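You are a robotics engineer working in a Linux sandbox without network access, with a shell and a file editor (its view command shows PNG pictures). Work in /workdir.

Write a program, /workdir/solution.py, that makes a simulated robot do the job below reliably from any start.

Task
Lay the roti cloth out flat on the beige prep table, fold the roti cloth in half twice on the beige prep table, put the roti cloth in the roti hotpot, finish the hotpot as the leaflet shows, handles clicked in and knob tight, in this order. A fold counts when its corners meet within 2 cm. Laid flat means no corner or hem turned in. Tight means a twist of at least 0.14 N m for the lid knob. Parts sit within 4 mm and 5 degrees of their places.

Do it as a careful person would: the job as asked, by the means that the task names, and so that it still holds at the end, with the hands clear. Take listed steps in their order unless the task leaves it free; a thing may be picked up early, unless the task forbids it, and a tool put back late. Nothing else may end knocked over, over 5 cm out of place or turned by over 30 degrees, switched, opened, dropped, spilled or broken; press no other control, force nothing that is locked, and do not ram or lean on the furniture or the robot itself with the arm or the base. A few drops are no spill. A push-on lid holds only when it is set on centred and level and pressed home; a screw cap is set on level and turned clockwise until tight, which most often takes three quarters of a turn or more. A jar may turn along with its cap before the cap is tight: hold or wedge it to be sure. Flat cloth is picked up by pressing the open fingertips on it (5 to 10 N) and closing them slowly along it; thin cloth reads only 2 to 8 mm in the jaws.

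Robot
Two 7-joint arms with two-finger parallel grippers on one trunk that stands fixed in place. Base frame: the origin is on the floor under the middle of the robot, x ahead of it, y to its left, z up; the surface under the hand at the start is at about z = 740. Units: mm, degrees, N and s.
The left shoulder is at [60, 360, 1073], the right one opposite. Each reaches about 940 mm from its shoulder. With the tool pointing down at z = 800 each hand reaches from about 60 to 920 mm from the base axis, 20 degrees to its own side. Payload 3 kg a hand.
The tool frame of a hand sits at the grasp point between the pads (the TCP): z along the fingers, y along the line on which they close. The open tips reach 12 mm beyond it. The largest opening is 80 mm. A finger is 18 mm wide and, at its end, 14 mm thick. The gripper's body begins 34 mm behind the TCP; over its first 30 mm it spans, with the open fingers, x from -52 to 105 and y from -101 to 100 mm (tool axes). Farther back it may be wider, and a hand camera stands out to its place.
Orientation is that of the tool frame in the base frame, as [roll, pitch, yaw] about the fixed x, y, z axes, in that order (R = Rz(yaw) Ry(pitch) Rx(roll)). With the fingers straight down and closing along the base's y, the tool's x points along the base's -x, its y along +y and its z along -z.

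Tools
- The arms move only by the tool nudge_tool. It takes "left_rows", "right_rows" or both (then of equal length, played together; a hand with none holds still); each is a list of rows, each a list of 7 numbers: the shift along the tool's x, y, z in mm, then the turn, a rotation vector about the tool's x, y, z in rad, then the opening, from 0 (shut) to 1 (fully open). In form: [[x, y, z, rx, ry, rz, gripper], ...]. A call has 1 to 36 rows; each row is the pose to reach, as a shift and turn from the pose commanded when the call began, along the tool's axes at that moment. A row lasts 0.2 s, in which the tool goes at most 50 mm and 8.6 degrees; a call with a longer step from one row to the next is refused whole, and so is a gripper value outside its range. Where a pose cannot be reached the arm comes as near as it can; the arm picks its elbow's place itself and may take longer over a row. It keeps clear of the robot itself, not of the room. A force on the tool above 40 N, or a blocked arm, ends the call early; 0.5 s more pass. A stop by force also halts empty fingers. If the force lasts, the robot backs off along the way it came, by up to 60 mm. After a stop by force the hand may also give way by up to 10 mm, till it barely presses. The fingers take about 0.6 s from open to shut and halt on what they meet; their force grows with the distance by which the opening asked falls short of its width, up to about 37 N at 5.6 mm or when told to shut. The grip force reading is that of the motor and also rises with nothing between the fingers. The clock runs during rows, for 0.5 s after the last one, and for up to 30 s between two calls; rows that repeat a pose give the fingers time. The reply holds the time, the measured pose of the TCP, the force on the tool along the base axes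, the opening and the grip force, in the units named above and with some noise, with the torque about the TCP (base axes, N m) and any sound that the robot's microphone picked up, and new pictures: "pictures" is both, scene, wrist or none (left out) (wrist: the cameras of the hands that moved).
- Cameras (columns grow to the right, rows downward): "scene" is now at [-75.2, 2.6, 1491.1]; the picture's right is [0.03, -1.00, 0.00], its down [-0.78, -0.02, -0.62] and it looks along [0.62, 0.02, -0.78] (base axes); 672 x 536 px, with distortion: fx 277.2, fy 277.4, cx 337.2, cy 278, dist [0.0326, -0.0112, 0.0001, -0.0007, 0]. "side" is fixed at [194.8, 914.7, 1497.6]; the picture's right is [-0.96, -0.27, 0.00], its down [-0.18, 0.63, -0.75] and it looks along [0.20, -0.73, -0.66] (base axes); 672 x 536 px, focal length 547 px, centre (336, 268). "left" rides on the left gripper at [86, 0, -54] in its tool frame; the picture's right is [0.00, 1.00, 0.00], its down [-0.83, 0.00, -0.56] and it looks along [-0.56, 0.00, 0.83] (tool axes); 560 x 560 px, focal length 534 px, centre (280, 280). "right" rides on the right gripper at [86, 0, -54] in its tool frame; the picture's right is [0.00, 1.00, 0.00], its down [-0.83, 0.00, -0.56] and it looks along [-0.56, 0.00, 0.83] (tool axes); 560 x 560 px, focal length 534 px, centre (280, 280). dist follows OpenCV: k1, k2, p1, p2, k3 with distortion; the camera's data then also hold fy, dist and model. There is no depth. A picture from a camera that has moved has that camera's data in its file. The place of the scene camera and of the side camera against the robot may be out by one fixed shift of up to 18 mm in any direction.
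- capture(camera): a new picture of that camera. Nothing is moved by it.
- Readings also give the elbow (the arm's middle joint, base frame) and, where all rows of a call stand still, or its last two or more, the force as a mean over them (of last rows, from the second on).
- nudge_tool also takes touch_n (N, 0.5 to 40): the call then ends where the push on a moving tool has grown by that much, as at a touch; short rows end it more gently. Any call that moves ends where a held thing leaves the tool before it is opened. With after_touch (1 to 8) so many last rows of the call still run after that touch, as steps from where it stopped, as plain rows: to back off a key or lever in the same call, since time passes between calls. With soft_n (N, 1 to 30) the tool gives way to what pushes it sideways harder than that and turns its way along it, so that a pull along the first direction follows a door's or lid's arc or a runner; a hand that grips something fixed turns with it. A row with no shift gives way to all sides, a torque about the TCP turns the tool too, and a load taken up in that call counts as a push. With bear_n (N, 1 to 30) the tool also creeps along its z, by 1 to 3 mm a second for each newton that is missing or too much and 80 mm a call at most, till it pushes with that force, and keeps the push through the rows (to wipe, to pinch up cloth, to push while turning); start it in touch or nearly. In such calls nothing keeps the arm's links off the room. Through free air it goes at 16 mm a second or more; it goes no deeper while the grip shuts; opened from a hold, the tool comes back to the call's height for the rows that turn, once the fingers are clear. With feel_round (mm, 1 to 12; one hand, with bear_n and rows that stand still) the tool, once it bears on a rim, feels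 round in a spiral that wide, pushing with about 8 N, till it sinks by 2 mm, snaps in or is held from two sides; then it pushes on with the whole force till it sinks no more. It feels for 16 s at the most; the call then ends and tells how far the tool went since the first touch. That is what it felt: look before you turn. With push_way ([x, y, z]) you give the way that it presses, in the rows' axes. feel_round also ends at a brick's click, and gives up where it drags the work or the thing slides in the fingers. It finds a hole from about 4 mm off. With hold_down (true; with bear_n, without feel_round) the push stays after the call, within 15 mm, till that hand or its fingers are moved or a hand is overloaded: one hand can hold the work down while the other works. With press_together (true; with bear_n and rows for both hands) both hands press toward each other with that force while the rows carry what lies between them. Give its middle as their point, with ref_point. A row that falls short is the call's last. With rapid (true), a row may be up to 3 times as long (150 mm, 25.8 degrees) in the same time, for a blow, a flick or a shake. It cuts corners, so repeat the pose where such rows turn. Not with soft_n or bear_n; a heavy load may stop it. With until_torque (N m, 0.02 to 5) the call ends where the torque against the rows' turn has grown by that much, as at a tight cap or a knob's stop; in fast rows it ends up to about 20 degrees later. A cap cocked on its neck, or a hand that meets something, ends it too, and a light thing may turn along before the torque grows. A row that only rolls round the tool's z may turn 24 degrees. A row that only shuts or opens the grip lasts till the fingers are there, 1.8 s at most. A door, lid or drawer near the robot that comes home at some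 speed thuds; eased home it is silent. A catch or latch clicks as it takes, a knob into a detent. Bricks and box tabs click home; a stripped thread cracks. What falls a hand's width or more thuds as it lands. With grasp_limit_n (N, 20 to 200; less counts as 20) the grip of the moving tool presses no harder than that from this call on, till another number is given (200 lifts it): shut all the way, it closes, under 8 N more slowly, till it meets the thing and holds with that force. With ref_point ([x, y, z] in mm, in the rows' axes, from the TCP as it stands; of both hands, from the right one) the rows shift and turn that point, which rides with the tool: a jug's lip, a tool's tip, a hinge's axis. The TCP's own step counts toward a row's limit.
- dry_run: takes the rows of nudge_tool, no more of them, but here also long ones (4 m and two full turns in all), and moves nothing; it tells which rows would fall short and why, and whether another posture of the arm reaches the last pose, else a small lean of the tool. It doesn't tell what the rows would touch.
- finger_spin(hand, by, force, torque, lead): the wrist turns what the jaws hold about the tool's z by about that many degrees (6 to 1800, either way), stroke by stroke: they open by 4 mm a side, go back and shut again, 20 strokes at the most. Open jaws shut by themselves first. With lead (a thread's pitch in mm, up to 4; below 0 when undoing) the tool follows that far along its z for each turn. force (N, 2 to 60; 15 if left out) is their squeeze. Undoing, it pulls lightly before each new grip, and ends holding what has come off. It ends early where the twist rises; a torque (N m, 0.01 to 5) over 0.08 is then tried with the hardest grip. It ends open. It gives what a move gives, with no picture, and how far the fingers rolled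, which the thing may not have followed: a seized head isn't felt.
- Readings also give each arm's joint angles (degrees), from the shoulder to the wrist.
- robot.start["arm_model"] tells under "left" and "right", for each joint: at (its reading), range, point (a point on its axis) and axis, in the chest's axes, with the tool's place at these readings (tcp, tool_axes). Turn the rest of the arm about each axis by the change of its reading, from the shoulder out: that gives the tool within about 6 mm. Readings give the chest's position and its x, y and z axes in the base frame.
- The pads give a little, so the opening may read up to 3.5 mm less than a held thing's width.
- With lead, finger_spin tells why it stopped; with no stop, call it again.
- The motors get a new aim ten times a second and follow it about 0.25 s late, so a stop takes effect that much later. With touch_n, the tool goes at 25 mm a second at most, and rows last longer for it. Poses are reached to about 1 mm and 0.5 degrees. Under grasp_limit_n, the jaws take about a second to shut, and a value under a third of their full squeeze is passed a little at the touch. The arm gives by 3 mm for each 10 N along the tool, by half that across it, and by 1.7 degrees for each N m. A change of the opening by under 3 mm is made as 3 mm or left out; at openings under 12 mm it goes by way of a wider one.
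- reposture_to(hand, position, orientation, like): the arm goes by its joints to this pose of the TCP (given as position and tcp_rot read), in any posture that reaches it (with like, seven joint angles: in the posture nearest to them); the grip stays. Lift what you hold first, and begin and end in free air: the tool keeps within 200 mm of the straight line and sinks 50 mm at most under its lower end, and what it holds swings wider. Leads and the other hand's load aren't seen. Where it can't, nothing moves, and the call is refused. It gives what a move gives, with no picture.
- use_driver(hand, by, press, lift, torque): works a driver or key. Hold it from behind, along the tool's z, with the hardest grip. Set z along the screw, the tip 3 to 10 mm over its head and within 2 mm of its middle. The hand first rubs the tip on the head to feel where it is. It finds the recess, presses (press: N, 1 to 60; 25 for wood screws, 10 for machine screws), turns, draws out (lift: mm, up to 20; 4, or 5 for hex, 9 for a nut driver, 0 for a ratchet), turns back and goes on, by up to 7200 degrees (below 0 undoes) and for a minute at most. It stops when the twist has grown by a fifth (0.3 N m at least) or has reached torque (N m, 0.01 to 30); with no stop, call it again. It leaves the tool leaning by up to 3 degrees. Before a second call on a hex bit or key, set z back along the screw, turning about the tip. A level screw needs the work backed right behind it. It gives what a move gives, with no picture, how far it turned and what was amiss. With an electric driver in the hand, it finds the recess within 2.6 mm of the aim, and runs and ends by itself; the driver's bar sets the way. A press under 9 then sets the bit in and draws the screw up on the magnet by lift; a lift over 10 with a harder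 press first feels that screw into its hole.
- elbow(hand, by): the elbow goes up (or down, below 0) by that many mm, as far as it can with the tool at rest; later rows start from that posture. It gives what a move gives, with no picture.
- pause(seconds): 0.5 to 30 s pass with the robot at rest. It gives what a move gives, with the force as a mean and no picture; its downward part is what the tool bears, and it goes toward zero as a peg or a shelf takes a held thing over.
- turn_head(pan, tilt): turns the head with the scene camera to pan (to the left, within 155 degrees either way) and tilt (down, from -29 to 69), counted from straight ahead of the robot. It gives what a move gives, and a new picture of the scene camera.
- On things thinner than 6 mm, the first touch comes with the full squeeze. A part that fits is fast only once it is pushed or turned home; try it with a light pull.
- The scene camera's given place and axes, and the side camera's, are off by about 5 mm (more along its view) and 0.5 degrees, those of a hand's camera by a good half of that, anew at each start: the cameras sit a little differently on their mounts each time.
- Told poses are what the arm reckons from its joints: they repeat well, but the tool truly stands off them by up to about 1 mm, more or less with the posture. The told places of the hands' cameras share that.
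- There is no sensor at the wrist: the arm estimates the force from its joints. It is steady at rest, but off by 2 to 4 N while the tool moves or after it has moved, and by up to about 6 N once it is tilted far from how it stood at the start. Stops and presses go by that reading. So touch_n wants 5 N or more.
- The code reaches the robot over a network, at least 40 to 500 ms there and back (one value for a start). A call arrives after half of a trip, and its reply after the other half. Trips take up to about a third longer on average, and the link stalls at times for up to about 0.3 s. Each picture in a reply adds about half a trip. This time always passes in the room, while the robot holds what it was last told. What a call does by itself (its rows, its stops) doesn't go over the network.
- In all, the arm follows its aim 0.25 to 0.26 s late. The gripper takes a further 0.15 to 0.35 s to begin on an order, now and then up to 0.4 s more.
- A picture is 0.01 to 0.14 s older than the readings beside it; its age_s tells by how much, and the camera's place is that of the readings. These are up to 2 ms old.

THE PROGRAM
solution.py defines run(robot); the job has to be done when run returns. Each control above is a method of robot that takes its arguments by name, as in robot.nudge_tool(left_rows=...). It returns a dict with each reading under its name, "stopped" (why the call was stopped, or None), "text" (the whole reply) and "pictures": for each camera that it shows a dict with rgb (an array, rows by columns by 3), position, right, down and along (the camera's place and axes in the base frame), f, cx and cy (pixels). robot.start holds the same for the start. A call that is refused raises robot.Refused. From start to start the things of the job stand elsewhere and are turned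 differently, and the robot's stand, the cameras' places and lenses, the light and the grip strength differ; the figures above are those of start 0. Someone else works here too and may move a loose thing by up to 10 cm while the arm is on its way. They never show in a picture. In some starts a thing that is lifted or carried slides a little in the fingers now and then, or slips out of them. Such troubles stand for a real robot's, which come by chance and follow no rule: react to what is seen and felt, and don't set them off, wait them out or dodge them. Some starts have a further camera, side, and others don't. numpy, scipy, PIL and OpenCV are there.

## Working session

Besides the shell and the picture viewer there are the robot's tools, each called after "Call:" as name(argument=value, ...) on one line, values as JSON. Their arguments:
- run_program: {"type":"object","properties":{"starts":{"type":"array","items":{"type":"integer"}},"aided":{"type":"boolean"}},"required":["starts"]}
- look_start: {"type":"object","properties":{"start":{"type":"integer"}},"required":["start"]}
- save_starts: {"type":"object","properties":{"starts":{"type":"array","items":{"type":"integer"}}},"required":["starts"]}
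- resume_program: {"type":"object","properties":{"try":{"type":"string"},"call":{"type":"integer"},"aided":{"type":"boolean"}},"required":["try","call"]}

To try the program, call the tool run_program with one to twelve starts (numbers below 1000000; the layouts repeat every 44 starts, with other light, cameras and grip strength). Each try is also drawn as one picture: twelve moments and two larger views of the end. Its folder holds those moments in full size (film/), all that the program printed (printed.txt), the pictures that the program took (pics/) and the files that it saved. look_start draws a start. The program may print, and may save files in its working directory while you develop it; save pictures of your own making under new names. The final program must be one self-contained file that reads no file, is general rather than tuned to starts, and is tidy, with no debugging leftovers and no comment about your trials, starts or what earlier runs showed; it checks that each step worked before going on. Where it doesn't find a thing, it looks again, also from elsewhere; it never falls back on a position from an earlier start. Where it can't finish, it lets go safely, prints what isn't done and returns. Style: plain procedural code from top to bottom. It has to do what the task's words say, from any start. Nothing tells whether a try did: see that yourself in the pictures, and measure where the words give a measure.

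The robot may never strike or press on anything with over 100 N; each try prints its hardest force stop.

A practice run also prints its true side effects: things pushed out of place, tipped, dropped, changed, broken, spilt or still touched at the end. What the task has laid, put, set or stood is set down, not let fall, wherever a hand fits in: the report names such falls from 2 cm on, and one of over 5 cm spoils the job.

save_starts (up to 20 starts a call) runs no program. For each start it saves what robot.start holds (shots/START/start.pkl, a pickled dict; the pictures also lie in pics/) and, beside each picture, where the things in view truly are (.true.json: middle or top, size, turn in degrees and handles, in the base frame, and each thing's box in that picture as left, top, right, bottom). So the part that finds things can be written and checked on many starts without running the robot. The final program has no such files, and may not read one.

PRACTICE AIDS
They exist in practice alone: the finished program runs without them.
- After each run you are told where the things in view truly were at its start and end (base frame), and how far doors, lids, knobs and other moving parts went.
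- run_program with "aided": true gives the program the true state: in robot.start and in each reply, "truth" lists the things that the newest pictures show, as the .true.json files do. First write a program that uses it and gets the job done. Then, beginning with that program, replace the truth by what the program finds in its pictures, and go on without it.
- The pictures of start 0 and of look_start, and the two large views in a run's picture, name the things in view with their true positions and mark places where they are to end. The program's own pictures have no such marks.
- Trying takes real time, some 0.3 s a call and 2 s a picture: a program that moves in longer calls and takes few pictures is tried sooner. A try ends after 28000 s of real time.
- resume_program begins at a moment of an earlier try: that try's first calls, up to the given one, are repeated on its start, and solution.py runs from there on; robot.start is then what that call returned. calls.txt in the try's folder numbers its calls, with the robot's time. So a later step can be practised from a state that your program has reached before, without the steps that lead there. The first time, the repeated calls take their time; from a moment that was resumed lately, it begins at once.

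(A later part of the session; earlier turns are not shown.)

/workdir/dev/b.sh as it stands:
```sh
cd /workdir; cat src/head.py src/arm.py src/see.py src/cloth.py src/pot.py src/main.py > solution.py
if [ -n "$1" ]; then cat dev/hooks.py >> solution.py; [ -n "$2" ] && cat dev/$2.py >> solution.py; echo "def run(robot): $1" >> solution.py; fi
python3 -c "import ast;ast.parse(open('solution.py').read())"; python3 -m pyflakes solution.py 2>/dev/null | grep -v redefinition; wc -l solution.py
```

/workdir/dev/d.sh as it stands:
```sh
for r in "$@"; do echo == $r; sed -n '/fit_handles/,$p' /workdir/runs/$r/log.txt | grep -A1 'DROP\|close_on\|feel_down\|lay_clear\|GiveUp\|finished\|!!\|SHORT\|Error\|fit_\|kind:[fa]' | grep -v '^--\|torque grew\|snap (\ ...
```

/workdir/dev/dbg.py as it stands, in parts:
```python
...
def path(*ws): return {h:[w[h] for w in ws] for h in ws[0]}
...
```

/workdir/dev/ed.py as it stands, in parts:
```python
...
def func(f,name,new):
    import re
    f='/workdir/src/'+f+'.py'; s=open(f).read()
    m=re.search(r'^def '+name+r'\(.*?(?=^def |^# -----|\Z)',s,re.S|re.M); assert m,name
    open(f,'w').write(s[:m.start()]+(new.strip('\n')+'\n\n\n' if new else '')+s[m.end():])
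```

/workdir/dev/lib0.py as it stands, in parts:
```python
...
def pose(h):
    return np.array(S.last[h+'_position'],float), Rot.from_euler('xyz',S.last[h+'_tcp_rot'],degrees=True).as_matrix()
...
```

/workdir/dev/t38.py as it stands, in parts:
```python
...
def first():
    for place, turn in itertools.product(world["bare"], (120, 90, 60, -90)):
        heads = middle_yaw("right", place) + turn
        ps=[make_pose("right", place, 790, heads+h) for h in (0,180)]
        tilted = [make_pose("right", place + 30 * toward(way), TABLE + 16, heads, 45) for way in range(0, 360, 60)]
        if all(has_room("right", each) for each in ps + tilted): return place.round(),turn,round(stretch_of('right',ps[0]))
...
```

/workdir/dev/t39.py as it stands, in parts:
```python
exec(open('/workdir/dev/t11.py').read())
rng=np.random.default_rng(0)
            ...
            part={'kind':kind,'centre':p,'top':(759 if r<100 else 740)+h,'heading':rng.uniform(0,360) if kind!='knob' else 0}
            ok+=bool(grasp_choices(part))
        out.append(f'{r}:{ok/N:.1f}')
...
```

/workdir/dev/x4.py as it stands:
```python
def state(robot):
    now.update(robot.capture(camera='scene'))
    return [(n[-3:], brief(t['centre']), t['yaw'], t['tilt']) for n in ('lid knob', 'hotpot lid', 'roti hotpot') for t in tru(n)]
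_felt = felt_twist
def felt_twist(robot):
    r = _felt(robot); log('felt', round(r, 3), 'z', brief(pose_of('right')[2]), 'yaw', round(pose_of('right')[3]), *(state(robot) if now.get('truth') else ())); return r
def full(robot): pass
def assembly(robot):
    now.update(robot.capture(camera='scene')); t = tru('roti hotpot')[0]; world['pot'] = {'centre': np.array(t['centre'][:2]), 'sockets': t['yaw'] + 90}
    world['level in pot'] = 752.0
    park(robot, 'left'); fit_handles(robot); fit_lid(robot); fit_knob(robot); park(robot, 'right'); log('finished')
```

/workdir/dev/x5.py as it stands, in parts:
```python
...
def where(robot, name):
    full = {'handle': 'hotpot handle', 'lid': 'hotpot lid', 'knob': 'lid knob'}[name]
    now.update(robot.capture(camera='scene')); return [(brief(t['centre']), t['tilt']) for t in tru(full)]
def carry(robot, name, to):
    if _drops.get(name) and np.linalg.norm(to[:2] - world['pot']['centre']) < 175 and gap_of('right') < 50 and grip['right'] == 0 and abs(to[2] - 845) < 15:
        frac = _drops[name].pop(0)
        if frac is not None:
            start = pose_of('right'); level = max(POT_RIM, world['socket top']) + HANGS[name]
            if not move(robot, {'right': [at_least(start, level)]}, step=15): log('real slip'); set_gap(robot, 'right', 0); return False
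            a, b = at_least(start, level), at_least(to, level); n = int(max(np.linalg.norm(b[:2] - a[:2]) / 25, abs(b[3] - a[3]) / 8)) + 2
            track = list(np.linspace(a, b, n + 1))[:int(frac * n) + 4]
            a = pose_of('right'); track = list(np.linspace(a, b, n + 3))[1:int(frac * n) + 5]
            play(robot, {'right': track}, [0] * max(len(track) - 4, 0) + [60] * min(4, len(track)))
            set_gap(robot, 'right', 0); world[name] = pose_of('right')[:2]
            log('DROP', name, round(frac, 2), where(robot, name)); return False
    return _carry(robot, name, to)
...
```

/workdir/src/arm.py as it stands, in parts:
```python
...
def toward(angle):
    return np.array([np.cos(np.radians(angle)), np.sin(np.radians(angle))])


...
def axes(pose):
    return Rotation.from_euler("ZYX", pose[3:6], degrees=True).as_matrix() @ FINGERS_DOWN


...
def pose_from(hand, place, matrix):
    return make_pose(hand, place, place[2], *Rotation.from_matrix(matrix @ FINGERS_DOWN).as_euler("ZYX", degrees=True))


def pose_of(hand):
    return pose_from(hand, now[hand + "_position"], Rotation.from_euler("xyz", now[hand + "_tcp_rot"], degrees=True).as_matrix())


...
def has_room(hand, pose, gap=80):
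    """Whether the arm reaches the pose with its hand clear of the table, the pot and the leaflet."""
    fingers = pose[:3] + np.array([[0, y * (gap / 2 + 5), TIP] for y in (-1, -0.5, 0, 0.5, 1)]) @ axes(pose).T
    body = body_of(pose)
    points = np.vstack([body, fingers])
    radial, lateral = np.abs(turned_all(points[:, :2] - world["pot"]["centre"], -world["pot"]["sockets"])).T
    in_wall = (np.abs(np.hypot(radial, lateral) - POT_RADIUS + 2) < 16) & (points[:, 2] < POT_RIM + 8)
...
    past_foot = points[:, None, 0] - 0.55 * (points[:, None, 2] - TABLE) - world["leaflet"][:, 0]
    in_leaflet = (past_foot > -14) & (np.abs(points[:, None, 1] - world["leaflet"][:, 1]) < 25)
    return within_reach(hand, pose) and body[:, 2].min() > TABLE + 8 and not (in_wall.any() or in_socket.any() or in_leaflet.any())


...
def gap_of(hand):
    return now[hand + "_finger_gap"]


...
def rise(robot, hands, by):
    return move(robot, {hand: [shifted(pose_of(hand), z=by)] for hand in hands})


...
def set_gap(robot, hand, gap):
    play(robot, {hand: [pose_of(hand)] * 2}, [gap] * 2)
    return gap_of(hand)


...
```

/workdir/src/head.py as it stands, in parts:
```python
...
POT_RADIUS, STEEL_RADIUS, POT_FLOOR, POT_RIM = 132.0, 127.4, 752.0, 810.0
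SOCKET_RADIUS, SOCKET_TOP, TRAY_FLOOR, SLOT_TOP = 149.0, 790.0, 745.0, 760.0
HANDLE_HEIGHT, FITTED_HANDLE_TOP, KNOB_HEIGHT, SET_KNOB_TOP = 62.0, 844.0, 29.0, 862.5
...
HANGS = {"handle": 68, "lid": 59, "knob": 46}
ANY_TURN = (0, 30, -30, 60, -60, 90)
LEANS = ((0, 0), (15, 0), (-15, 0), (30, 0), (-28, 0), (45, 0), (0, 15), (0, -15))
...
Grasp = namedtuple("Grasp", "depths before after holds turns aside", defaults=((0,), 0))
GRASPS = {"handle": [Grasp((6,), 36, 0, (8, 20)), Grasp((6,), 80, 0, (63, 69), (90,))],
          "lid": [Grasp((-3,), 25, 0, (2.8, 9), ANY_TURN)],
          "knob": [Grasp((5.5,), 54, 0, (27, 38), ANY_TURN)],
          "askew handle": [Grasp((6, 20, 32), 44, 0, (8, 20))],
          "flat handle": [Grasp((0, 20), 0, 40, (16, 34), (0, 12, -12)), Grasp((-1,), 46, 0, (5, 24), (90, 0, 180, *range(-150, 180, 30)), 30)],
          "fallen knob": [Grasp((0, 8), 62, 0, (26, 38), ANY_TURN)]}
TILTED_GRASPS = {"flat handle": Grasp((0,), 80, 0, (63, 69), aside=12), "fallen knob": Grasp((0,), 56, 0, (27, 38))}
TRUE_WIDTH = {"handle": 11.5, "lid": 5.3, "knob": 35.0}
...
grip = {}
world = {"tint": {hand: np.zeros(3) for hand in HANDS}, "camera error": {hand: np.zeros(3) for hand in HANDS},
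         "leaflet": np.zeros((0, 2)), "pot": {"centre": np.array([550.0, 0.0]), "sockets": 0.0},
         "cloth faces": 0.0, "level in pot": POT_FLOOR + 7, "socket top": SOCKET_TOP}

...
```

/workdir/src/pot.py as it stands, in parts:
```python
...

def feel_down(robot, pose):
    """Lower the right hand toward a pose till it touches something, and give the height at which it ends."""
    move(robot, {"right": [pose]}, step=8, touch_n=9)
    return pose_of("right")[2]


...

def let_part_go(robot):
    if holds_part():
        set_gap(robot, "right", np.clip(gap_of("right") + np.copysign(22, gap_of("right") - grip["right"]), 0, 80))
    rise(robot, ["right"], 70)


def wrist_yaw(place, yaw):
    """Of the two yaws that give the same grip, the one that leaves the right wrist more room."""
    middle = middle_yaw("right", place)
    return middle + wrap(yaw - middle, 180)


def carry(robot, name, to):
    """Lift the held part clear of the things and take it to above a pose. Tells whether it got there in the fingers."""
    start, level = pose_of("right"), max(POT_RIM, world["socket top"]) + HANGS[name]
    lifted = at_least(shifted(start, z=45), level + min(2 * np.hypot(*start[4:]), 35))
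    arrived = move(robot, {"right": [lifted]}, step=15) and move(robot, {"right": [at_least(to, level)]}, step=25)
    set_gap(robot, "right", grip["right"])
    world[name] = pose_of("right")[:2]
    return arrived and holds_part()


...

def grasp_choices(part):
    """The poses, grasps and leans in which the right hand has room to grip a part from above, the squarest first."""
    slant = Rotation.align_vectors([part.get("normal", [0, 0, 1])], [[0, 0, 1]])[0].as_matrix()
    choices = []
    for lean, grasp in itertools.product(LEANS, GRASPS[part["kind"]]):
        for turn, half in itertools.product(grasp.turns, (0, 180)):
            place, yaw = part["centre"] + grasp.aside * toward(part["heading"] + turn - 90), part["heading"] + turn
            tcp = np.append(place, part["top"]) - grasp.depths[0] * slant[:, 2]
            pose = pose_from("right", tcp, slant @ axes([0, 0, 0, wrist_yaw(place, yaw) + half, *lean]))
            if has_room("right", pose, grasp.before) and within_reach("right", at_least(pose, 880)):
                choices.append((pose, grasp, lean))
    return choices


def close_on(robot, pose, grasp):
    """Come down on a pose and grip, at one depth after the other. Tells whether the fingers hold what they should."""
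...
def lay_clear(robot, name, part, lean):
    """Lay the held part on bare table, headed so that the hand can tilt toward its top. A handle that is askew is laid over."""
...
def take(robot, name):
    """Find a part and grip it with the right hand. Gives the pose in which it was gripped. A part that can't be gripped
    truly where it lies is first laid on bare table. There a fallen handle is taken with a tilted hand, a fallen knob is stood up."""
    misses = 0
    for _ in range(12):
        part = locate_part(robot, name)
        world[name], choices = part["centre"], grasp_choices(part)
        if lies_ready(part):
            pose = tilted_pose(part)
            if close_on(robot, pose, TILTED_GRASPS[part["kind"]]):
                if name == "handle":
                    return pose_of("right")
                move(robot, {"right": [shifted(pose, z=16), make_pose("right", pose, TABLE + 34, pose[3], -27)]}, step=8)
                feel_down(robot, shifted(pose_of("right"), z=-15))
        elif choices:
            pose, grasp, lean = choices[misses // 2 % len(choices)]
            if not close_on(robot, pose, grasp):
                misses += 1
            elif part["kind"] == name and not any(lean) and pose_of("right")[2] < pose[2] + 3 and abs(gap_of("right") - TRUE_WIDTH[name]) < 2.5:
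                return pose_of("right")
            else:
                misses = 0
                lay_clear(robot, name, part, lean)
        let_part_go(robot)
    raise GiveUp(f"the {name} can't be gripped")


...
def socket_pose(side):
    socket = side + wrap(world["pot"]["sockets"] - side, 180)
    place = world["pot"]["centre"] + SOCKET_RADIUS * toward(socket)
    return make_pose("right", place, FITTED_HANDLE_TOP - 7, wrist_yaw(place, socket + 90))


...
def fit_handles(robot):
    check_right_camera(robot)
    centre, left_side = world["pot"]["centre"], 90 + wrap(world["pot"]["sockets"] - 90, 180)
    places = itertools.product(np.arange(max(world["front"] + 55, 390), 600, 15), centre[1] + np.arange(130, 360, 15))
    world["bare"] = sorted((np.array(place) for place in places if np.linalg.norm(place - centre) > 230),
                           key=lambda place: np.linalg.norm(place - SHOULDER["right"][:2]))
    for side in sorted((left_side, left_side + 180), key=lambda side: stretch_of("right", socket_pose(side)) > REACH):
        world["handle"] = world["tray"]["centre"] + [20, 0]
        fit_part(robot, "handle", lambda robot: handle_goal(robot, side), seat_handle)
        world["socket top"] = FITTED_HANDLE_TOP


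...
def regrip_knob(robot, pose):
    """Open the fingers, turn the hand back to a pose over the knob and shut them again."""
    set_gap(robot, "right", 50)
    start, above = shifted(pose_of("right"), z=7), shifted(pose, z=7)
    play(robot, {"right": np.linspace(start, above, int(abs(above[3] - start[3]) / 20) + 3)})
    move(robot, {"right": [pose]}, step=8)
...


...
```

```bash
cd /workdir && sh dev/d.sh 094_start49 | tail -n +12; sh dev/d.sh 094_start47 | tail -n +5; sh dev/d.sh 094_start48 | tail -n +5
```

```text
177 #26 handle {flat handle [372,269] top:752 heading:228} e'[-4,-4]', 139.0)
177 close_on [364,260,756,228,45,0] c89 fd[364,260,756,228,45,0] > 755 g 79.5
192 !! heard: thud stopped in row 4 (right hand): the held thing left the tool c95 > False g 0.0
206 #29 handle {flat handle [378,206] top:752 heading:240} e'[-3,-4]', 152.0)
206 close_on [378,206,752,60,0,0] c103 fd[378,206,752,60,0,0] > 752 g 0.0
226 lay_clear handle {flat handle [378,206] top:752 heading:240} [0,0] c107
226 carry handle [390,233,790,-14,0,0] c107 fd[390,233,745,-14,0,0]
235 !! stopped in row 10 (right hand): the force on the tool passed its limit at 40 N (the readings are from after the s > 751 g 27.8
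250 #30 handle {flat handle [390,231] top:752 heading:168} e'[-4,-0]', 77.0)
250 close_on [378,234,756,168,45,0] c117 fd[378,234,756,168,45,0] > 755 g 80.0 fd[554,-163,818,122,-45,0] > 844 g 67.2
278 !! heard: snap stopped in row 10 (right hand): it sank and bears again, or is held from two sides c128 > 830 g 67.2
287 fit_lid c130
290 #31 lid {lid [457,-642] top:775 heading:0} e'[-1,0]', -175.0)
300 close_on [457,-643,779,-0,-0,0] c138 fd[457,-643,779,-0,-0,0] > 779 g 25.0
321 DROP lid 0.91 [('[488,-73,835]', 16)]
330 close_on [485,-62,857,0,-5,-18] c153 fd[485,-62,857,0,-5,-18] > 857 g 25.0 fd[468,-34,832,83,0,0] > 844 g 5.0
365 fit_knob c168
367 #40 lid {lid [467,-34] top:839 heading:0} e'[-1,-0]', -18.0)
371 close_on [398,-343,768,0,15,0] c172 fd[398,-343,768,0,15,0] > 768 g 54.1
381 lay_clear knob {[398,-343] top:774 knob heading:0} [15,0] c176
381 carry knob [457,-642,790,129,15,0] c176 fd[457,-642,745,129,15,0] > 764 g 34.6
399 close_on [458,-641,763,-0,0,0] c185 fd[458,-641,763,-0,0,0] > 763 g 53.4
408 !! stopped in row 8 (right hand): the held thing left the tool c190
410 real slip
423 close_on [458,-641,763,0,0,0] c196 fd[458,-641,763,0,0,0] > 763 g 53.4
438 DROP knob 0.18 [('[461,-519,754]', 0)]
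446 reposture right [-5,-30,50,147,-1,28,-133] [19,-22,25,146,-27,31,-115]
452 close_on [461,-517,763,-0,0,0] c212 fd[461,-517,763,-0,0,0] > 762 g 53.9
470 close_on [463,-577,763,0,0,0] c221 fd[463,-577,763,0,0,0] > 763 g 53.8 fd[467,-34,848,83,0,0] > 856 g 34.1
597 finished
597 END cpu 45 {left:[-2,-0,0] right:[2,0,-2]}

87 close_on [618,-306,801,80,0,0] c40 fd[618,-306,801,80,0,0] > 800 g 35.7 fd[464,-4,827,79,0,0] > 836 g 11.3 > 835 g 11.3
124 close_on [555,-296,801,80,0,0] c57 fd[555,-296,801,80,0,0] > 801 g 35.9
140 DROP handle 0.04 [('[668,-241,755]', 107), ('[465,-4,813]', 0)]
156 #23 handle {flat handle [672,-240] top:752 heading:16} e'[4,1]', -74.0)
156 close_on [700,-231,753,106,0,0] c72 fd[700,-231,753,106,0,0] > 753 g 46.2
171 lay_clear handle {flat handle [672,-240] top:752 heading:16} [0,0] c76
171 carry handle [451,143,790,247,0,0] c76 fd[451,143,745,247,0,0] > 752 g 11.1
197 #25 handle {flat handle [470,135] top:752 heading:156} e'[-4,0]', 67.0)
197 close_on [460,140,756,156,45,0] c87 fd[460,140,756,156,45,0] > 755 g 80.0 fd[748,-56,818,-10,-45,0] > 843 g 67.2
230 !! heard: snap stopped in row 10 (right hand): it sank and bears again, or is held from two sides c98 > 829 g 67.2
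237 fit_lid c100
244 #26 lid {lid [684,-648] top:775 heading:0} e'[-0,-1]', -152.0)
255 close_on [682,-648,779,-0,-0,0] c108 fd[682,-648,779,-0,-0,0] > 779 g 24.8
278 DROP lid 0.91 [('[620,-134,828]', 0)]
292 close_on [619,-135,850,0,0,1] c125 fd[619,-135,850,0,0,1] > 849 g 25.0 fd[610,-31,832,75,0,0] > 843 g 5.0
328 fit_knob c140
331 #36 lid {lid [610,-30] top:839 heading:0} e'[-0,-0]', -5.0)
336 close_on [507,-288,768,-0,0,0] c145 fd[507,-288,768,-0,0,0] > 768 g 54.0
354 DROP knob 0.15 [('[519,-298,758]', 180)]
362 #38 lid {lid [610,-30] top:839 heading:0} e'[-0,-0]', -5.0)
369 #40 knob {[519,-298] top:774 fallen knob heading:-36} e'[0,-0]', 87.0)
369 close_on [519,-298,774,-36,0,0] c161 fd[519,-298,774,-36,0,0] > 774 g 61.5
382 lay_clear knob {[519,-298] top:774 fallen knob heading:-36} [0,0] c165
382 carry knob [684,-648,790,140,0,0] c165 fd[684,-648,745,140,0,0] > 770 g 26.5
401 #41 knob {[684,-646] top:769 fallen knob heading:142} e'[-0,1]', -96.0)
401 close_on [684,-646,756,142,45,0] c174 fd[684,-646,756,142,45,0] > 756 g 55.4 fd[684,-646,758,142,-27,0] > 762 g 34.9
424 #43 knob {[697,-650] top:769 fallen knob heading:140} e'[0,1]', -140.0)
424 close_on [697,-650,756,140,45,0] c187 fd[697,-650,756,140,45,0] > 756 g 55.9 fd[697,-650,758,140,-27,-0] > 758 g 34.6
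445 close_on [701,-654,763,0,0,0] c197 fd[701,-654,763,0,0,0] > 763 g 53.5
466 DROP knob 0.57 [('[650,-290,763]', 28)]
474 #45 lid {lid [610,-30] top:839 heading:0} e'[-0,-0]', -5.0)
481 #47 knob {[649,-288] top:774 fallen knob heading:3} e'[-0,1]', -113.0)
481 close_on [649,-288,774,3,0,0] c213 fd[649,-288,774,3,0,0] > 774 g 62.4
494 lay_clear knob {[649,-288] top:774 fallen knob heading:3} [0,0] c217
494 carry knob [684,-648,790,140,0,0] c217 fd[684,-648,745,140,0,0] > 770 g 35.3
514 close_on [675,-639,763,-0,0,0] c228 fd[675,-639,763,-0,0,0] > 764 g 54.0 fd[610,-30,848,75,0,0] > 856 g 34.4
655 finished
655 END cpu 33 {left:[-6,0,4] right:[-0,-1,-4]}

85 close_on [491,-335,801,108,0,0] c42 fd[491,-335,801,108,0,0] > 799 g 35.9
99 DROP handle 0.05 [('[430,-354,778]', 0), ('[532,-304,756]', 109)]
110 close_on [430,-354,801,107,0,0] c57 fd[430,-354,801,107,0,0] > 799 g 36.0 fd[603,-96,827,91,0,0] > 836 g 11.6 > 834 g 11.6
135 MOVE SHORT {'right': ('[603,-95,892,91,-0,0]', '[606,-95,904,91,-0,-0]', '[34,23,-8,115,5,41,-68]')}
149 #24 handle {flat handle [536,-302] top:752 heading:16} e'[4,1]', -72.0)
149 close_on [565,-294,753,106,0,0] c74 fd[565,-294,753,106,0,0] > 752 g 45.9
163 lay_clear handle {flat handle [536,-302] top:752 heading:16} [0,0] c78
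163 carry handle [390,134,790,251,0,0] c78 fd[390,134,745,251,0,0] > 752 g 11.3
190 #26 handle {flat handle [410,125] top:752 heading:160} e'[-3,0]', 71.0)
190 close_on [399,129,756,160,45,0] c89 fd[399,129,756,160,45,0] > 756 g 79.5 fd[299,-106,818,2,-45,0] > 828 g 67.3
223 fit_lid c99
226 MOVE SHORT {'right': ('[327,-189,928,18,-31,-0]', '[468,-593,1077,101,34,0]', '[14,-25,49,174,98,-3,-52]')}
226 reposture right [14,-25,49,174,98,-3,-52] [-44,-22,19,147,-33,38,-102]
241 close_on [473,-692,778,-0,-0,0] c108 fd[473,-692,778,-0,-0,0] > 779 g 24.6
261 DROP lid 0.53 [('[510,-392,776]', 9)]
276 close_on [514,-396,796,0,7,7] c125 fd[514,-396,796,0,7,7] > 796 g 25.0 fd[458,-100,832,78,0,0] > 845 g 5.2
312 fit_knob c140
314 #37 lid {lid [459,-103] top:838 heading:0} e'[0,-1]', -150.0)
318 close_on [389,-368,768,0,15,0] c144 fd[389,-368,768,0,15,0] > 767 g 54.0
328 lay_clear knob {[389,-368] top:774 knob heading:0} [15,0] c148
328 carry knob [473,-692,790,126,15,0] c148 fd[473,-692,745,126,15,0] > 763 g 34.2
347 close_on [473,-691,763,-0,0,0] c157 fd[473,-691,763,-0,0,0] > 763 g 54.0
366 DROP knob 0.25 [('[485,-553,754]', 0)]
374 reposture right [-92,28,142,143,-57,63,-78] [19,-25,24,147,-29,44,-97]
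384 close_on [486,-552,763,-0,0,0] c173 fd[486,-552,763,-0,0,0] > 763 g 53.9
403 DROP knob 0 [('[457,-320,758]', 180)]
409 #43 lid {lid [459,-103] top:839 heading:0} e'[0,-1]', -150.0)
414 #45 knob {[457,-320] top:774 fallen knob heading:124} e'[0,-0]', -126.0)
414 close_on [457,-320,774,124,0,0] c188 fd[457,-320,774,124,0,0] > 774 g 62.4 fd[457,-320,766,124,0,0] > 773 g 61.6
434 #46 knob {[455,-319] top:774 fallen knob heading:-30} e'[-0,0]', -117.0)
434 close_on [455,-319,774,119,0,0] c199 fd[455,-319,774,119,0,0] > 774 g 61.6
443 lay_clear knob {[455,-319] top:774 fallen knob heading:-30} [0,0] c203
443 carry knob [473,-692,790,-83,0,0] c203 fd[473,-692,745,-83,0,0] > 770 g 26.5
467 #47 knob {[475,-692] top:769 fallen knob heading:229} e'[0,1]', 39.0)
467 close_on [475,-692,756,-130,45,0] c212 fd[475,-692,756,-130,45,0] > 755 g 55.5 fd[476,-692,760,-130,-26,0] > 759 g 34.4
500 #49 knob {[483,-675] top:769 fallen knob heading:230} e'[1,4]', -80.0)
500 close_on [483,-675,756,-130,45,0] c225 fd[483,-675,756,-130,45,0] > 756 g 56.0 fd[483,-675,759,-129,-27,0] > 758 g 34.6
536 close_on [487,-673,763,0,0,0] c237 fd[487,-673,763,0,0,0] > 763 g 53.7 fd[459,-103,848,77,0,0] > 860 g 34.2
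678 finished
678 END cpu 34 {left:[0,-3,3] right:[-1,-4,-1]}
```

```bash
cd /workdir && python3 - <<'E'
import sys; sys.path.insert(0,'/workdir/dev'); from ed import *
sub('head','Grasp((6,), 80, 0, (63, 69), (90,))],','Grasp((6,), 80, 0, (63, 69), (90,)), Grasp((-4,), 36, 0, (8, 20))],')
sub('head','Grasp((6, 20, 32), 44','Grasp((-6, 8, 24), 44')
sub('head','Grasp((0, 8), 62, 0, (26, 38), ANY_TURN)','Grasp((0, 8), 62, 0, (24.5, 38), ANY_TURN)')
sub('head','Grasp((0,), 56, 0, (27, 38))','Grasp((0,), 56, 0, (24.5, 38))')
sub('head','"socket top": SOCKET_TOP}','"fitted handles": np.zeros((0, 2))}')
sub('arm','''    in_socket = (np.abs(radial - SOCKET_RADIUS) < 21) & (lateral < 46) & (points[:, 2] < world["socket top"] + 8)
''','''    socket_top = np.where((cdist(points[:, :2], world["fitted handles"]) < 70).any(axis=1), FITTED_HANDLE_TOP + 5, SOCKET_TOP)
    in_socket = (np.abs(radial - SOCKET_RADIUS) < 21) & (lateral < 46) & (points[:, 2] < socket_top + 3)
''')
func('pot','let_part_go','''
def let_part_go(robot):
    """Ease the fingers off what they hold, from inside or outside, and lift them away."""
    inside = gap_of("right") < grip["right"] - 2.6
    set_gap(robot, "right", np.clip(gap_of("right") + (-22 if inside else 22), 0, 80))
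    rise(robot, ["right"], 70)
''')
sub('pot','max(POT_RIM, world["socket top"]) + HANGS[name]','HANGS[name] + (FITTED_HANDLE_TOP if len(world["fitted handles"]) else POT_RIM)')
sub('pot','''        world["socket top"] = FITTED_HANDLE_TOP
''','''        world["fitted handles"] = np.vstack([world["fitted handles"], socket_pose(side)[:2]])
''')
func('pot','grasp_choices','''
def grasp_choices(part):
    """The poses, grasps and leans in which the right hand has room to grip a part from above, the squarest first."""
    slant = Rotation.align_vectors([part.get("normal", [0, 0, 1])], [[0, 0, 1]])[0].as_matrix()
    choices = []
    for lean, grasp in itertools.product(LEANS, GRASPS[part["kind"]]):
        for yaw in part["heading"] + np.array(grasp.turns):
            tcp = np.append(part["centre"] + grasp.aside * toward(yaw - 90), part["top"]) - grasp.depths[0] * slant[:, 2]
            poses = [pose_from("right", tcp, slant @ axes([0, 0, 0, wrist_yaw(tcp, yaw) + half, *lean])) for half in (0, 180)]
            choices += [(pose, grasp, lean) for pose in poses if has_room("right", pose, grasp.before)][:1]
    return choices
''')
sub('pot','''    misses = 0
    for _ in range(12):''','''    misses = []
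    for _ in range(16):''')
sub('pot','''            pose, grasp, lean = choices[misses // 2 % len(choices)]
            if not close_on(robot, pose, grasp):
                misses += 1
            elif part["kind"] == name and not any(lean) and pose_of("right")[2] < pose[2] + 3 and abs(gap_of("right") - TRUE_WIDTH[name]) < 2.5:
                return pose_of("right")
            else:
                misses = 0
                lay_clear(robot, name, part, lean)''','''            pose, grasp, lean = choices[sum(np.linalg.norm(part["centre"] - miss) < 35 for miss in misses) % len(choices)]
            if not close_on(robot, pose, grasp):
                misses.append(part["centre"])
            elif grasp is GRASPS[name][0] and not any(lean) and pose_of("right")[2] < pose[2] + 3 and holds_truly(name):
                return pose_of("right")
            else:
                lay_clear(robot, name, part, lean)''')
sub('pot','''def feel_down(''','''def holds_truly(name):
    return abs(gap_of("right") - TRUE_WIDTH[name]) < 2.5


def feel_down(''')
sub('pot','''    return abs(set_gap(robot, "right", 0) - TRUE_WIDTH["knob"]) < 2.5''','''    set_gap(robot, "right", 0)
    return holds_truly("knob")''')
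sub('/workdir/dev/x5.py',"max(POT_RIM, world['socket top'])","(844 if len(world['fitted handles']) else 810)")
E
cat dev/x4.py dev/x5.py > dev/x6.py; grep -n "socket top" src/*.py dev/x[3469].py; sh dev/b.sh "dev(robot, drops)" x6
```

```text
1515 solution.py
```

Call:
run_program(starts=[53,46,51,50,52,54], aided=true)

```text
start 53: the program ran to its end; ended at 395 s after 212 calls; force stops 0; side effects: none; picture: runs/095_start53/film.png
truly, at the start (base frame, mm): roti cloth middle [487.0, 201.0, 756.0], its own corners [[405.0, 233.0, 741.0], [507.0, 265.0, 741.0], [633.0, 204.0, 741.0], [472.0, 124.0, 740.0]], 31% lying open; beige prep table top [645.0, -80.0, 740.0], turned -90.0 degrees; roti hotpot top [432.0, -3.0, 752.0], turned -126.0 degrees; roti hotpot middle [432.0, -3.0, 775.0], turned -126.0 degrees; hotpot lid middle [488.0, -641.0, 758.0], turned -47.0 degrees; lid knob middle [396.0, -289.0, 758.0], turned -86.0 degrees; hotpot handle middle [444.0, -286.0, 778.0], turned -86.0 degrees; hotpot handle middle [508.0, -281.0, 778.0], turned -86.0 degrees; handle tray middle [456.0, -285.0, 750.0], turned -86.0 degrees; hotpot leaflet middle [755.0, 54.0, 873.0], turned -90.0 degrees
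truly, at the end (base frame, mm): roti cloth middle [460.0, 568.0, 749.0], its own corners [[391.0, 534.0, 741.0], [476.0, 660.0, 741.0], [609.0, 596.0, 741.0], [523.0, 452.0, 741.0]], 45% lying open; beige prep table top [645.0, -80.0, 740.0], turned -90.0 degrees; roti hotpot top [431.0, -4.0, 752.0], turned -126.0 degrees; roti hotpot middle [431.0, -4.0, 775.0], turned -126.0 degrees; hotpot lid middle [488.0, -641.0, 758.0], turned -47.0 degrees; lid knob middle [396.0, -289.0, 758.0], turned -86.0 degrees; hotpot handle middle [387.0, 232.0, 747.0], turned 77.0 degrees; hotpot handle middle [310.0, 83.0, 813.0], turned -126.0 degrees; hotpot leaflet middle [755.0, 54.0, 873.0], turned -90.0 degrees
GiveUp the hotpot is not to be seen

start 46: the program ran to its end; ended at 798 s after 340 calls; force stops 1, the hardest at 40 N; side effects: none; picture: runs/095_start46/film.png
truly, at the start (base frame, mm): roti cloth middle [456.0, 64.0, 763.0], its own corners [[363.0, 93.0, 741.0], [482.0, 95.0, 741.0], [580.0, 89.0, 741.0], [436.0, -8.0, 798.0]], 29% lying open; beige prep table top [645.0, -180.0, 740.0], turned -90.0 degrees; roti hotpot top [498.0, -133.0, 752.0], turned -164.0 degrees; roti hotpot middle [498.0, -133.0, 775.0], turned -164.0 degrees; hotpot lid middle [427.0, -714.0, 758.0], turned 55.0 degrees; lid knob middle [385.0, -400.0, 758.0], turned -90.0 degrees; hotpot handle middle [433.0, -400.0, 778.0], turned -90.0 degrees; hotpot handle middle [497.0, -400.0, 778.0], turned -90.0 degrees; handle tray middle [445.0, -400.0, 750.0], turned -90.0 degrees
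truly, at the end (base frame, mm): roti cloth middle [544.0, 417.0, 748.0], its own corners [[481.0, 481.0, 741.0], [594.0, 459.0, 741.0], [626.0, 290.0, 741.0], [508.0, 314.0, 741.0]], 36% lying open; roti hotpot top [498.0, -133.0, 752.0], turned -167.0 degrees; roti hotpot middle [498.0, -133.0, 775.0], turned -167.0 degrees; hotpot lid middle [499.0, -133.0, 821.0], turned -43.0 degrees; lid knob middle [499.0, -133.0, 845.0], turned 164.0 degrees; hotpot handle middle [463.0, 12.0, 813.0], turned -167.0 degrees; hotpot handle middle [532.0, -278.0, 813.0], turned 13.0 degrees; handle tray middle [446.0, -403.0, 750.0], turned -91.0 degrees

start 51: the program ran to its end; ended at 636 s after 293 calls; force stops 0; side effects: none; picture: runs/095_start51/film.png
truly, at the start (base frame, mm): roti cloth middle [613.0, 219.0, 751.0], its own corners [[511.0, 190.0, 741.0], [590.0, 274.0, 741.0], [706.0, 339.0, 741.0], [706.0, 157.0, 741.0]], 36% lying open; beige prep table top [745.0, -80.0, 740.0], turned -90.0 degrees; roti hotpot top [547.0, -14.0, 752.0], turned -6.0 degrees; roti hotpot middle [547.0, -14.0, 775.0], turned -6.0 degrees; hotpot lid middle [605.0, -573.0, 758.0], turned 43.0 degrees; lid knob middle [469.0, -280.0, 758.0], turned -89.0 degrees; hotpot handle middle [517.0, -279.0, 778.0], turned -89.0 degrees; hotpot handle middle [581.0, -278.0, 778.0], turned -89.0 degrees; handle tray middle [529.0, -279.0, 750.0], turned -89.0 degrees; hotpot leaflet middle [853.0, 91.0, 873.0], turned -98.0 degrees
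truly, at the end (base frame, mm): roti cloth middle [561.0, 508.0, 748.0], its own corners [[471.0, 426.0, 741.0], [500.0, 558.0, 741.0], [626.0, 663.0, 741.0], [677.0, 490.0, 742.0]], 45% lying open; beige prep table top [745.0, -80.0, 740.0], turned -90.0 degrees; roti hotpot top [548.0, -11.0, 752.0], turned -9.0 degrees; roti hotpot middle [548.0, -11.0, 775.0], turned -9.0 degrees; hotpot lid middle [548.0, -10.0, 821.0], turned 178.0 degrees; lid knob middle [548.0, -10.0, 845.0], turned -155.0 degrees; hotpot handle middle [523.0, -158.0, 813.0], turned -9.0 degrees; hotpot handle middle [572.0, 136.0, 813.0], turned -9.0 degrees; handle tray middle [529.0, -280.0, 750.0], turned -89.0 degrees

start 50: the program ran to its end; ended at 331 s after 160 calls; force stops 0; side effects: none; picture: runs/095_start50/film.png
truly, at the start (base frame, mm): roti cloth middle [505.0, 249.0, 751.0], its own corners [[406.0, 242.0, 741.0], [496.0, 288.0, 741.0], [640.0, 293.0, 741.0], [596.0, 192.0, 747.0]], 31% lying open; beige prep table top [645.0, -30.0, 740.0], turned -90.0 degrees; roti hotpot top [486.0, 68.0, 752.0], turned 100.0 degrees; roti hotpot middle [486.0, 68.0, 775.0], turned 100.0 degrees; hotpot lid middle [401.0, -535.0, 758.0], turned -125.0 degrees; lid knob middle [343.0, -213.0, 758.0], turned -96.0 degrees; hotpot handle middle [391.0, -218.0, 778.0], turned -96.0 degrees; hotpot handle middle [455.0, -225.0, 778.0], turned -96.0 degrees; handle tray middle [403.0, -219.0, 750.0], turned -96.0 degrees; hotpot leaflet middle [809.0, 116.0, 873.0], turned -82.0 degrees
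truly, at the end (base frame, mm): roti cloth middle [446.0, 550.0, 749.0], its own corners [[372.0, 471.0, 741.0], [447.0, 571.0, 741.0], [550.0, 688.0, 741.0], [557.0, 533.0, 748.0]], 47% lying open; roti hotpot top [486.0, 68.0, 752.0], turned 100.0 degrees; roti hotpot middle [486.0, 68.0, 775.0], turned 100.0 degrees; hotpot lid middle [401.0, -535.0, 758.0], turned -125.0 degrees; lid knob middle [343.0, -213.0, 758.0], turned -96.0 degrees; hotpot handle middle [391.0, -218.0, 778.0], turned -96.0 degrees; hotpot handle middle [393.0, 288.0, 747.0], turned 79.0 degrees
GiveUp the handle can't be gripped

start 52: the program ran to its end; ended at 355 s after 175 calls; force stops 0; side effects: none; picture: runs/095_start52/film.png
truly, at the start (base frame, mm): roti cloth middle [398.0, 225.0, 752.0], its own corners [[312.0, 236.0, 741.0], [356.0, 271.0, 770.0], [520.0, 300.0, 741.0], [416.0, 121.0, 741.0]], 35% lying open; beige prep table top [645.0, -80.0, 740.0], turned -90.0 degrees; roti hotpot top [469.0, 8.0, 752.0], turned 131.0 degrees; roti hotpot middle [469.0, 8.0, 775.0], turned 131.0 degrees; hotpot lid middle [517.0, -590.0, 758.0], turned 147.0 degrees; lid knob middle [382.0, -284.0, 758.0], turned -97.0 degrees; hotpot handle middle [430.0, -290.0, 778.0], turned -97.0 degrees; hotpot handle middle [493.0, -297.0, 778.0], turned -97.0 degrees; handle tray middle [442.0, -291.0, 750.0], turned -97.0 degrees; hotpot leaflet middle [806.0, 83.0, 873.0], turned -94.0 degrees
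truly, at the end (base frame, mm): roti cloth middle [444.0, 485.0, 748.0], its own corners [[350.0, 396.0, 741.0], [343.0, 480.0, 744.0], [537.0, 644.0, 741.0], [536.0, 389.0, 741.0]], 57% lying open; beige prep table top [645.0, -80.0, 740.0], turned -90.0 degrees; roti hotpot top [471.0, 9.0, 752.0], turned 132.0 degrees; roti hotpot middle [471.0, 9.0, 775.0], turned 132.0 degrees; hotpot lid middle [517.0, -590.0, 758.0], turned 147.0 degrees; lid knob middle [382.0, -285.0, 758.0], turned -97.0 degrees; hotpot handle middle [583.0, 108.0, 813.0], turned -48.0 degrees; hotpot handle middle [357.0, 243.0, 747.0], turned -114.0 degrees
GiveUp the handle doesn't go in

start 54: the program ran to its end; ended at 568 s after 286 calls; force stops 1, the hardest at 40 N; side effects: none; picture: runs/095_start54/film.png
truly, at the start (base frame, mm): roti cloth middle [548.0, 149.0, 754.0], its own corners [[430.0, 142.0, 741.0], [539.0, 191.0, 741.0], [687.0, 210.0, 741.0], [540.0, 94.0, 741.0]], 36% lying open; beige prep table top [695.0, -130.0, 740.0], turned -90.0 degrees; roti hotpot top [540.0, -53.0, 752.0], turned -99.0 degrees; roti hotpot middle [540.0, -53.0, 775.0], turned -99.0 degrees; hotpot lid middle [485.0, -624.0, 758.0], turned 178.0 degrees; lid knob middle [411.0, -356.0, 758.0], turned -87.0 degrees; hotpot handle middle [459.0, -353.0, 778.0], turned -87.0 degrees; hotpot handle middle [523.0, -350.0, 778.0], turned -87.0 degrees; handle tray middle [471.0, -353.0, 750.0], turned -87.0 degrees; hotpot leaflet middle [843.0, -2.0, 873.0], turned -89.0 degrees
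truly, at the end (base frame, mm): roti cloth middle [476.0, 468.0, 748.0], its own corners [[360.0, 411.0, 741.0], [454.0, 527.0, 741.0], [593.0, 595.0, 741.0], [536.0, 345.0, 741.0]], 54% lying open; roti hotpot top [543.0, -56.0, 752.0], turned -98.0 degrees; roti hotpot middle [543.0, -56.0, 775.0], turned -98.0 degrees; hotpot lid middle [546.0, -55.0, 821.0], turned -52.0 degrees; lid knob middle [546.0, -55.0, 845.0], turned 62.0 degrees; hotpot handle middle [691.0, -76.0, 813.0], turned -100.0 degrees; hotpot handle middle [396.0, -36.0, 813.0], turned -98.0 degrees; handle tray middle [469.0, -351.0, 750.0], turned -87.0 degrees
```

```bash
cd /workdir && sh dev/d.sh 095_start53 | tail -n +7 | head -34; sh dev/d.sh 095_start50 | tail -n +5 | head -20;  sh dev/d.sh 095_start52 | tail -n +5 | head -40
```

```text
134 DROP handle 0.34 [('[537,-168,747]', 91), ('[310,83,813]', 0)]
152 #25 handle {flat handle [536,-165] top:752 heading:92} e'[-0,3]', 1.0)
152 close_on [566,-163,753,92,-15,0] c77 fd[566,-163,753,92,-15,0] > 754 g 45.9
167 lay_clear handle {flat handle [536,-165] top:752 heading:92} [-15,0] c81
167 carry handle [390,262,790,167,-15,0] c81 fd[390,262,745,167,-15,0] > 753 g 7.1
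195 #27 handle {flat handle [382,231] top:752 heading:168} e'[-3,-0]', 77.0)
195 close_on [370,234,756,168,45,0] c92
202 MOVE SHORT {'right': ('[367,227,916,179,43,0]', '[370,234,890,168,45,0]', '[64,28,5,108,-64,48,-63]')}
203 MOVE SHORT {'right': ('[367,227,914,179,43,0]', '[370,234,801,168,45,0]', '[64,28,5,108,-64,48,-63]')} > False g 79.6
208 #28 handle {flat handle [382,231] top:752 heading:168} e'[-3,-0]', 77.0)
208 close_on [370,233,756,168,45,0] c98
216 MOVE SHORT {'right': ('[367,228,914,179,43,-0]', '[370,233,890,168,45,0]', '[67,28,1,108,-63,46,-63]')}
216 MOVE SHORT {'right': ('[368,227,912,179,43,0]', '[370,233,801,168,45,0]', '[67,28,1,108,-63,46,-63]')} > False g 79.6
222 #29 handle {flat handle [381,231] top:752 heading:168} e'[-4,-0]', 77.0)
222 close_on [369,234,756,168,45,0] c104
229 MOVE SHORT {'right': ('[367,228,915,179,43,-0]', '[369,234,890,168,45,0]', '[70,27,-1,108,-61,45,-64]')}
230 MOVE SHORT {'right': ('[367,228,913,179,42,-0]', '[369,234,801,168,45,0]', '[70,28,-1,108,-61,45,-64]')} > False g 79.6
235 #30 handle {flat handle [382,231] top:752 heading:168} e'[-4,-0]', 77.0)
235 close_on [370,234,756,168,45,0] c110
242 MOVE SHORT {'right': ('[367,227,915,179,43,-0]', '[370,234,890,168,45,0]', '[73,27,-4,108,-60,44,-64]')}
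243 MOVE SHORT {'right': ('[368,228,914,178,43,-0]', '[370,234,801,168,45,0]', '[73,28,-4,108,-60,44,-64]')} > False g 79.6
249 #31 handle {flat handle [381,231] top:752 heading:168} e'[-4,-0]', 77.0)
249 close_on [370,233,756,168,45,0] c116
255 MOVE SHORT {'right': ('[368,228,915,179,43,-0]', '[370,233,890,168,45,0]', '[75,28,-7,108,-58,43,-65]')}
256 MOVE SHORT {'right': ('[368,228,914,179,43,-0]', '[370,233,801,168,45,0]', '[75,28,-7,108,-58,43,-65]')} > False g 79.6
261 #32 handle {flat handle [382,231] top:752 heading:168} e'[-3,-0]', 77.0)
261 close_on [370,233,756,168,45,0] c122
268 MOVE SHORT {'right': ('[368,228,914,178,43,-0]', '[370,233,890,168,45,0]', '[79,28,-11,108,-57,42,-65]')}
269 MOVE SHORT {'right': ('[368,228,914,179,43,-0]', '[370,233,801,168,45,0]', '[79,28,-11,108,-57,42,-65]')} > False g 79.6
274 #33 handle {flat handle [381,231] top:752 heading:168} e'[-4,-0]', 77.0)
274 close_on [370,233,756,168,45,0] c128
282 MOVE SHORT {'right': ('[367,227,916,179,43,-0]', '[370,233,890,168,45,0]', '[82,28,-15,109,-55,41,-66]')}
282 MOVE SHORT {'right': ('[367,227,915,179,43,-0]', '[370,233,801,168,45,0]', '[82,28,-15,109,-55,41,-66]')} > False g 79.6
288 #34 handle {flat handle [383,231] top:752 heading:168} e'[-3,-0]', 77.0)
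79 close_on [454,-225,801,84,0,0] c42 fd[454,-225,801,84,0,0] > 800 g 35.6
94 DROP handle 0 [('[391,-218,778]', 0), ('[652,-105,747]', 91)]
110 #21 handle {flat handle [653,-108] top:752 heading:304} e'[1,-3]', -145.0)
110 close_on [653,-108,752,124,0,0] c58 fd[653,-108,752,124,0,0] > 752 g 0.0
128 lay_clear handle {flat handle [653,-108] top:752 heading:304} [0,0] c62
128 carry handle [390,288,790,-11,0,0] c62 fd[390,288,745,-11,0,0] > 752 g 27.3
153 #22 handle {flat handle [390,287] top:752 heading:168} e'[-2,-0]', 79.0)
153 close_on [379,290,756,168,45,0] c72
159 MOVE SHORT {'right': ('[377,282,922,182,42,-0]', '[379,290,890,168,45,0]', '[76,34,-7,97,-54,44,-72]')}
160 MOVE SHORT {'right': ('[377,282,922,182,42,0]', '[379,290,801,168,45,0]', '[76,34,-7,97,-54,44,-72]')} > False g 79.9
164 #23 handle {flat handle [391,288] top:752 heading:168} e'[-2,0]', 79.0)
164 close_on [379,290,756,168,45,0] c78
171 MOVE SHORT {'right': ('[377,283,922,182,43,-0]', '[379,290,890,168,45,0]', '[78,34,-10,97,-53,43,-73]')}
172 MOVE SHORT {'right': ('[377,283,922,182,43,-0]', '[379,290,801,168,45,0]', '[78,34,-10,97,-53,43,-73]')} > False g 79.9
177 #24 handle {flat handle [390,287] top:752 heading:168} e'[-2,-0]', 79.0)
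177 close_on [378,290,756,168,45,0] c84
184 MOVE SHORT {'right': ('[375,282,923,183,42,-0]', '[378,290,890,168,45,0]', '[81,34,-14,98,-50,41,-74]')}
185 MOVE SHORT {'right': ('[376,282,922,183,42,-0]', '[378,290,801,168,45,0]', '[81,34,-14,98,-51,41,-74]')} > False g 79.9
190 #25 handle {flat handle [390,287] top:752 heading:168} e'[-2,-0]', 79.0)
190 close_on [378,290,756,168,45,0] c90
90 close_on [494,-298,801,83,0,0] c44 fd[494,-298,801,83,0,0] > 799 g 36.3
98 !! stopped in row 5 (right hand): the held thing left the tool c49
100 real slip
114 close_on [429,-291,801,83,0,0] c58 fd[429,-291,801,83,0,0] > 800 g 36.3 fd[581,105,827,131,0,0] > 837 g 11.4 > 834 g 11.4
138 MOVE SHORT {'right': ('[581,106,891,131,-0,-0]', '[583,107,905,131,0,-0]', '[28,38,15,90,-12,51,-83]')}
146 #24 handle {flat handle [464,-295] top:772 heading:172} e'[-1,-0]', -97.0)
146 close_on [464,-295,772,-8,0,0] c73 fd[464,-295,772,-8,0,0] > 772 g 0.0
164 lay_clear handle {flat handle [464,-295] top:772 heading:172} [0,0] c77
164 carry handle [390,242,790,-13,0,0] c77 fd[390,242,745,-13,0,0] > 754 g 27.5
192 #25 handle {flat handle [387,242] top:752 heading:168} e'[-3,-0]', -102.0)
192 close_on [376,245,756,168,45,0] c88
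200 MOVE SHORT {'right': ('[375,241,908,176,43,-0]', '[376,245,890,168,45,0]', '[53,33,19,102,-70,56,-59]')} fd[376,245,756,168,45,0] > 756 g 79.9
208 MOVE SHORT {'right': ('[376,244,886,167,44,-0]', '[377,245,947,167,44,-0]', '[56,38,18,97,-67,63,-54]')} > False g 67.1
210 MOVE SHORT {'right': ('[376,244,886,167,44,-0]', '[376,244,947,167,44,-0]', '[56,38,18,97,-67,63,-54]')} > False g 67.1
213 MOVE SHORT {'right': ('[376,244,886,167,44,-0]', '[376,244,956,167,44,-0]', '[56,38,18,97,-67,63,-54]')}
214 MOVE SHORT {'right': ('[376,244,886,167,44,-0]', '[432,-1,1077,194,34,0]', '[56,38,18,97,-67,63,-54]')}
214 reposture right [56,38,18,97,-67,63,-54] [34,-15,10,144,-34,25,-121]
219 #27 handle {flat handle [386,241] top:752 heading:168} e'[-3,-0]', -102.0)
219 close_on [375,244,756,168,45,0] c103
226 MOVE SHORT {'right': ('[373,240,910,177,43,-0]', '[375,244,890,168,45,0]', '[71,30,-2,104,-60,47,-63]')} fd[375,244,756,168,45,0] > 756 g 80.1
235 MOVE SHORT {'right': ('[374,243,881,167,44,0]', '[374,244,947,167,44,0]', '[73,37,-3,98,-55,54,-58]')} > False g 67.1
237 MOVE SHORT {'right': ('[374,243,881,167,44,0]', '[374,243,947,167,44,0]', '[73,37,-3,98,-55,54,-58]')} > False g 67.1
240 MOVE SHORT {'right': ('[374,243,881,167,44,0]', '[374,243,951,167,44,0]', '[73,37,-3,98,-55,54,-58]')}
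241 MOVE SHORT {'right': ('[374,243,881,167,44,0]', '[432,-1,1077,194,34,0]', '[73,37,-3,98,-55,54,-58]')}
241 reposture right [73,37,-3,98,-55,54,-58] [34,-15,9,144,-34,25,-120]
251 #30 handle {flat handle [386,241] top:752 heading:168} e'[-2,0]', -102.0)
251 close_on [374,244,756,168,45,0] c120
258 MOVE SHORT {'right': ('[373,239,909,176,43,0]', '[374,244,890,168,45,0]', '[72,31,-3,104,-59,48,-63]')} fd[374,244,756,168,45,0] > 755 g 80.1
267 MOVE SHORT {'right': ('[374,243,882,167,44,-0]', '[374,244,947,168,45,-0]', '[74,37,-4,98,-55,54,-58]')} > False g 67.1
268 MOVE SHORT {'right': ('[374,244,882,167,44,-0]', '[374,244,947,167,44,-0]', '[74,37,-4,98,-55,54,-58]')} > False g 67.1
272 MOVE SHORT {'right': ('[374,244,882,167,44,-0]', '[374,244,952,167,44,-0]', '[74,37,-4,98,-55,54,-58]')}
273 MOVE SHORT {'right': ('[374,244,882,167,44,-0]', '[432,-1,1077,194,34,0]', '[74,37,-4,98,-55,54,-58]')}
273 reposture right [74,37,-4,98,-55,54,-58] [34,-15,10,144,-35,24,-120]
283 #33 handle {flat handle [387,240] top:752 heading:168} e'[-2,-0]', -102.0)
283 close_on [375,243,756,168,45,0] c137
290 MOVE SHORT {'right': ('[374,238,907,175,43,0]', '[375,243,890,168,45,0]', '[72,31,-3,103,-58,48,-63]')} fd[375,243,756,168,45,0] > 756 g 80.1
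299 MOVE SHORT {'right': ('[376,243,885,167,45,-0]', '[376,242,947,167,45,-0]', '[74,36,-4,98,-55,54,-58]')} > False g 67.3
301 MOVE SHORT {'right': ('[376,243,885,167,45,-0]', '[376,243,947,167,45,-0]', '[74,36,-4,98,-55,54,-58]')} > False g 67.3
304 MOVE SHORT {'right': ('[376,243,885,167,45,-0]', '[376,243,955,167,45,-0]', '[74,36,-4,98,-55,54,-58]')}
305 MOVE SHORT {'right': ('[376,243,885,167,45,-0]', '[432,-1,1077,194,34,0]', '[74,36,-4,98,-55,54,-58]')}
```

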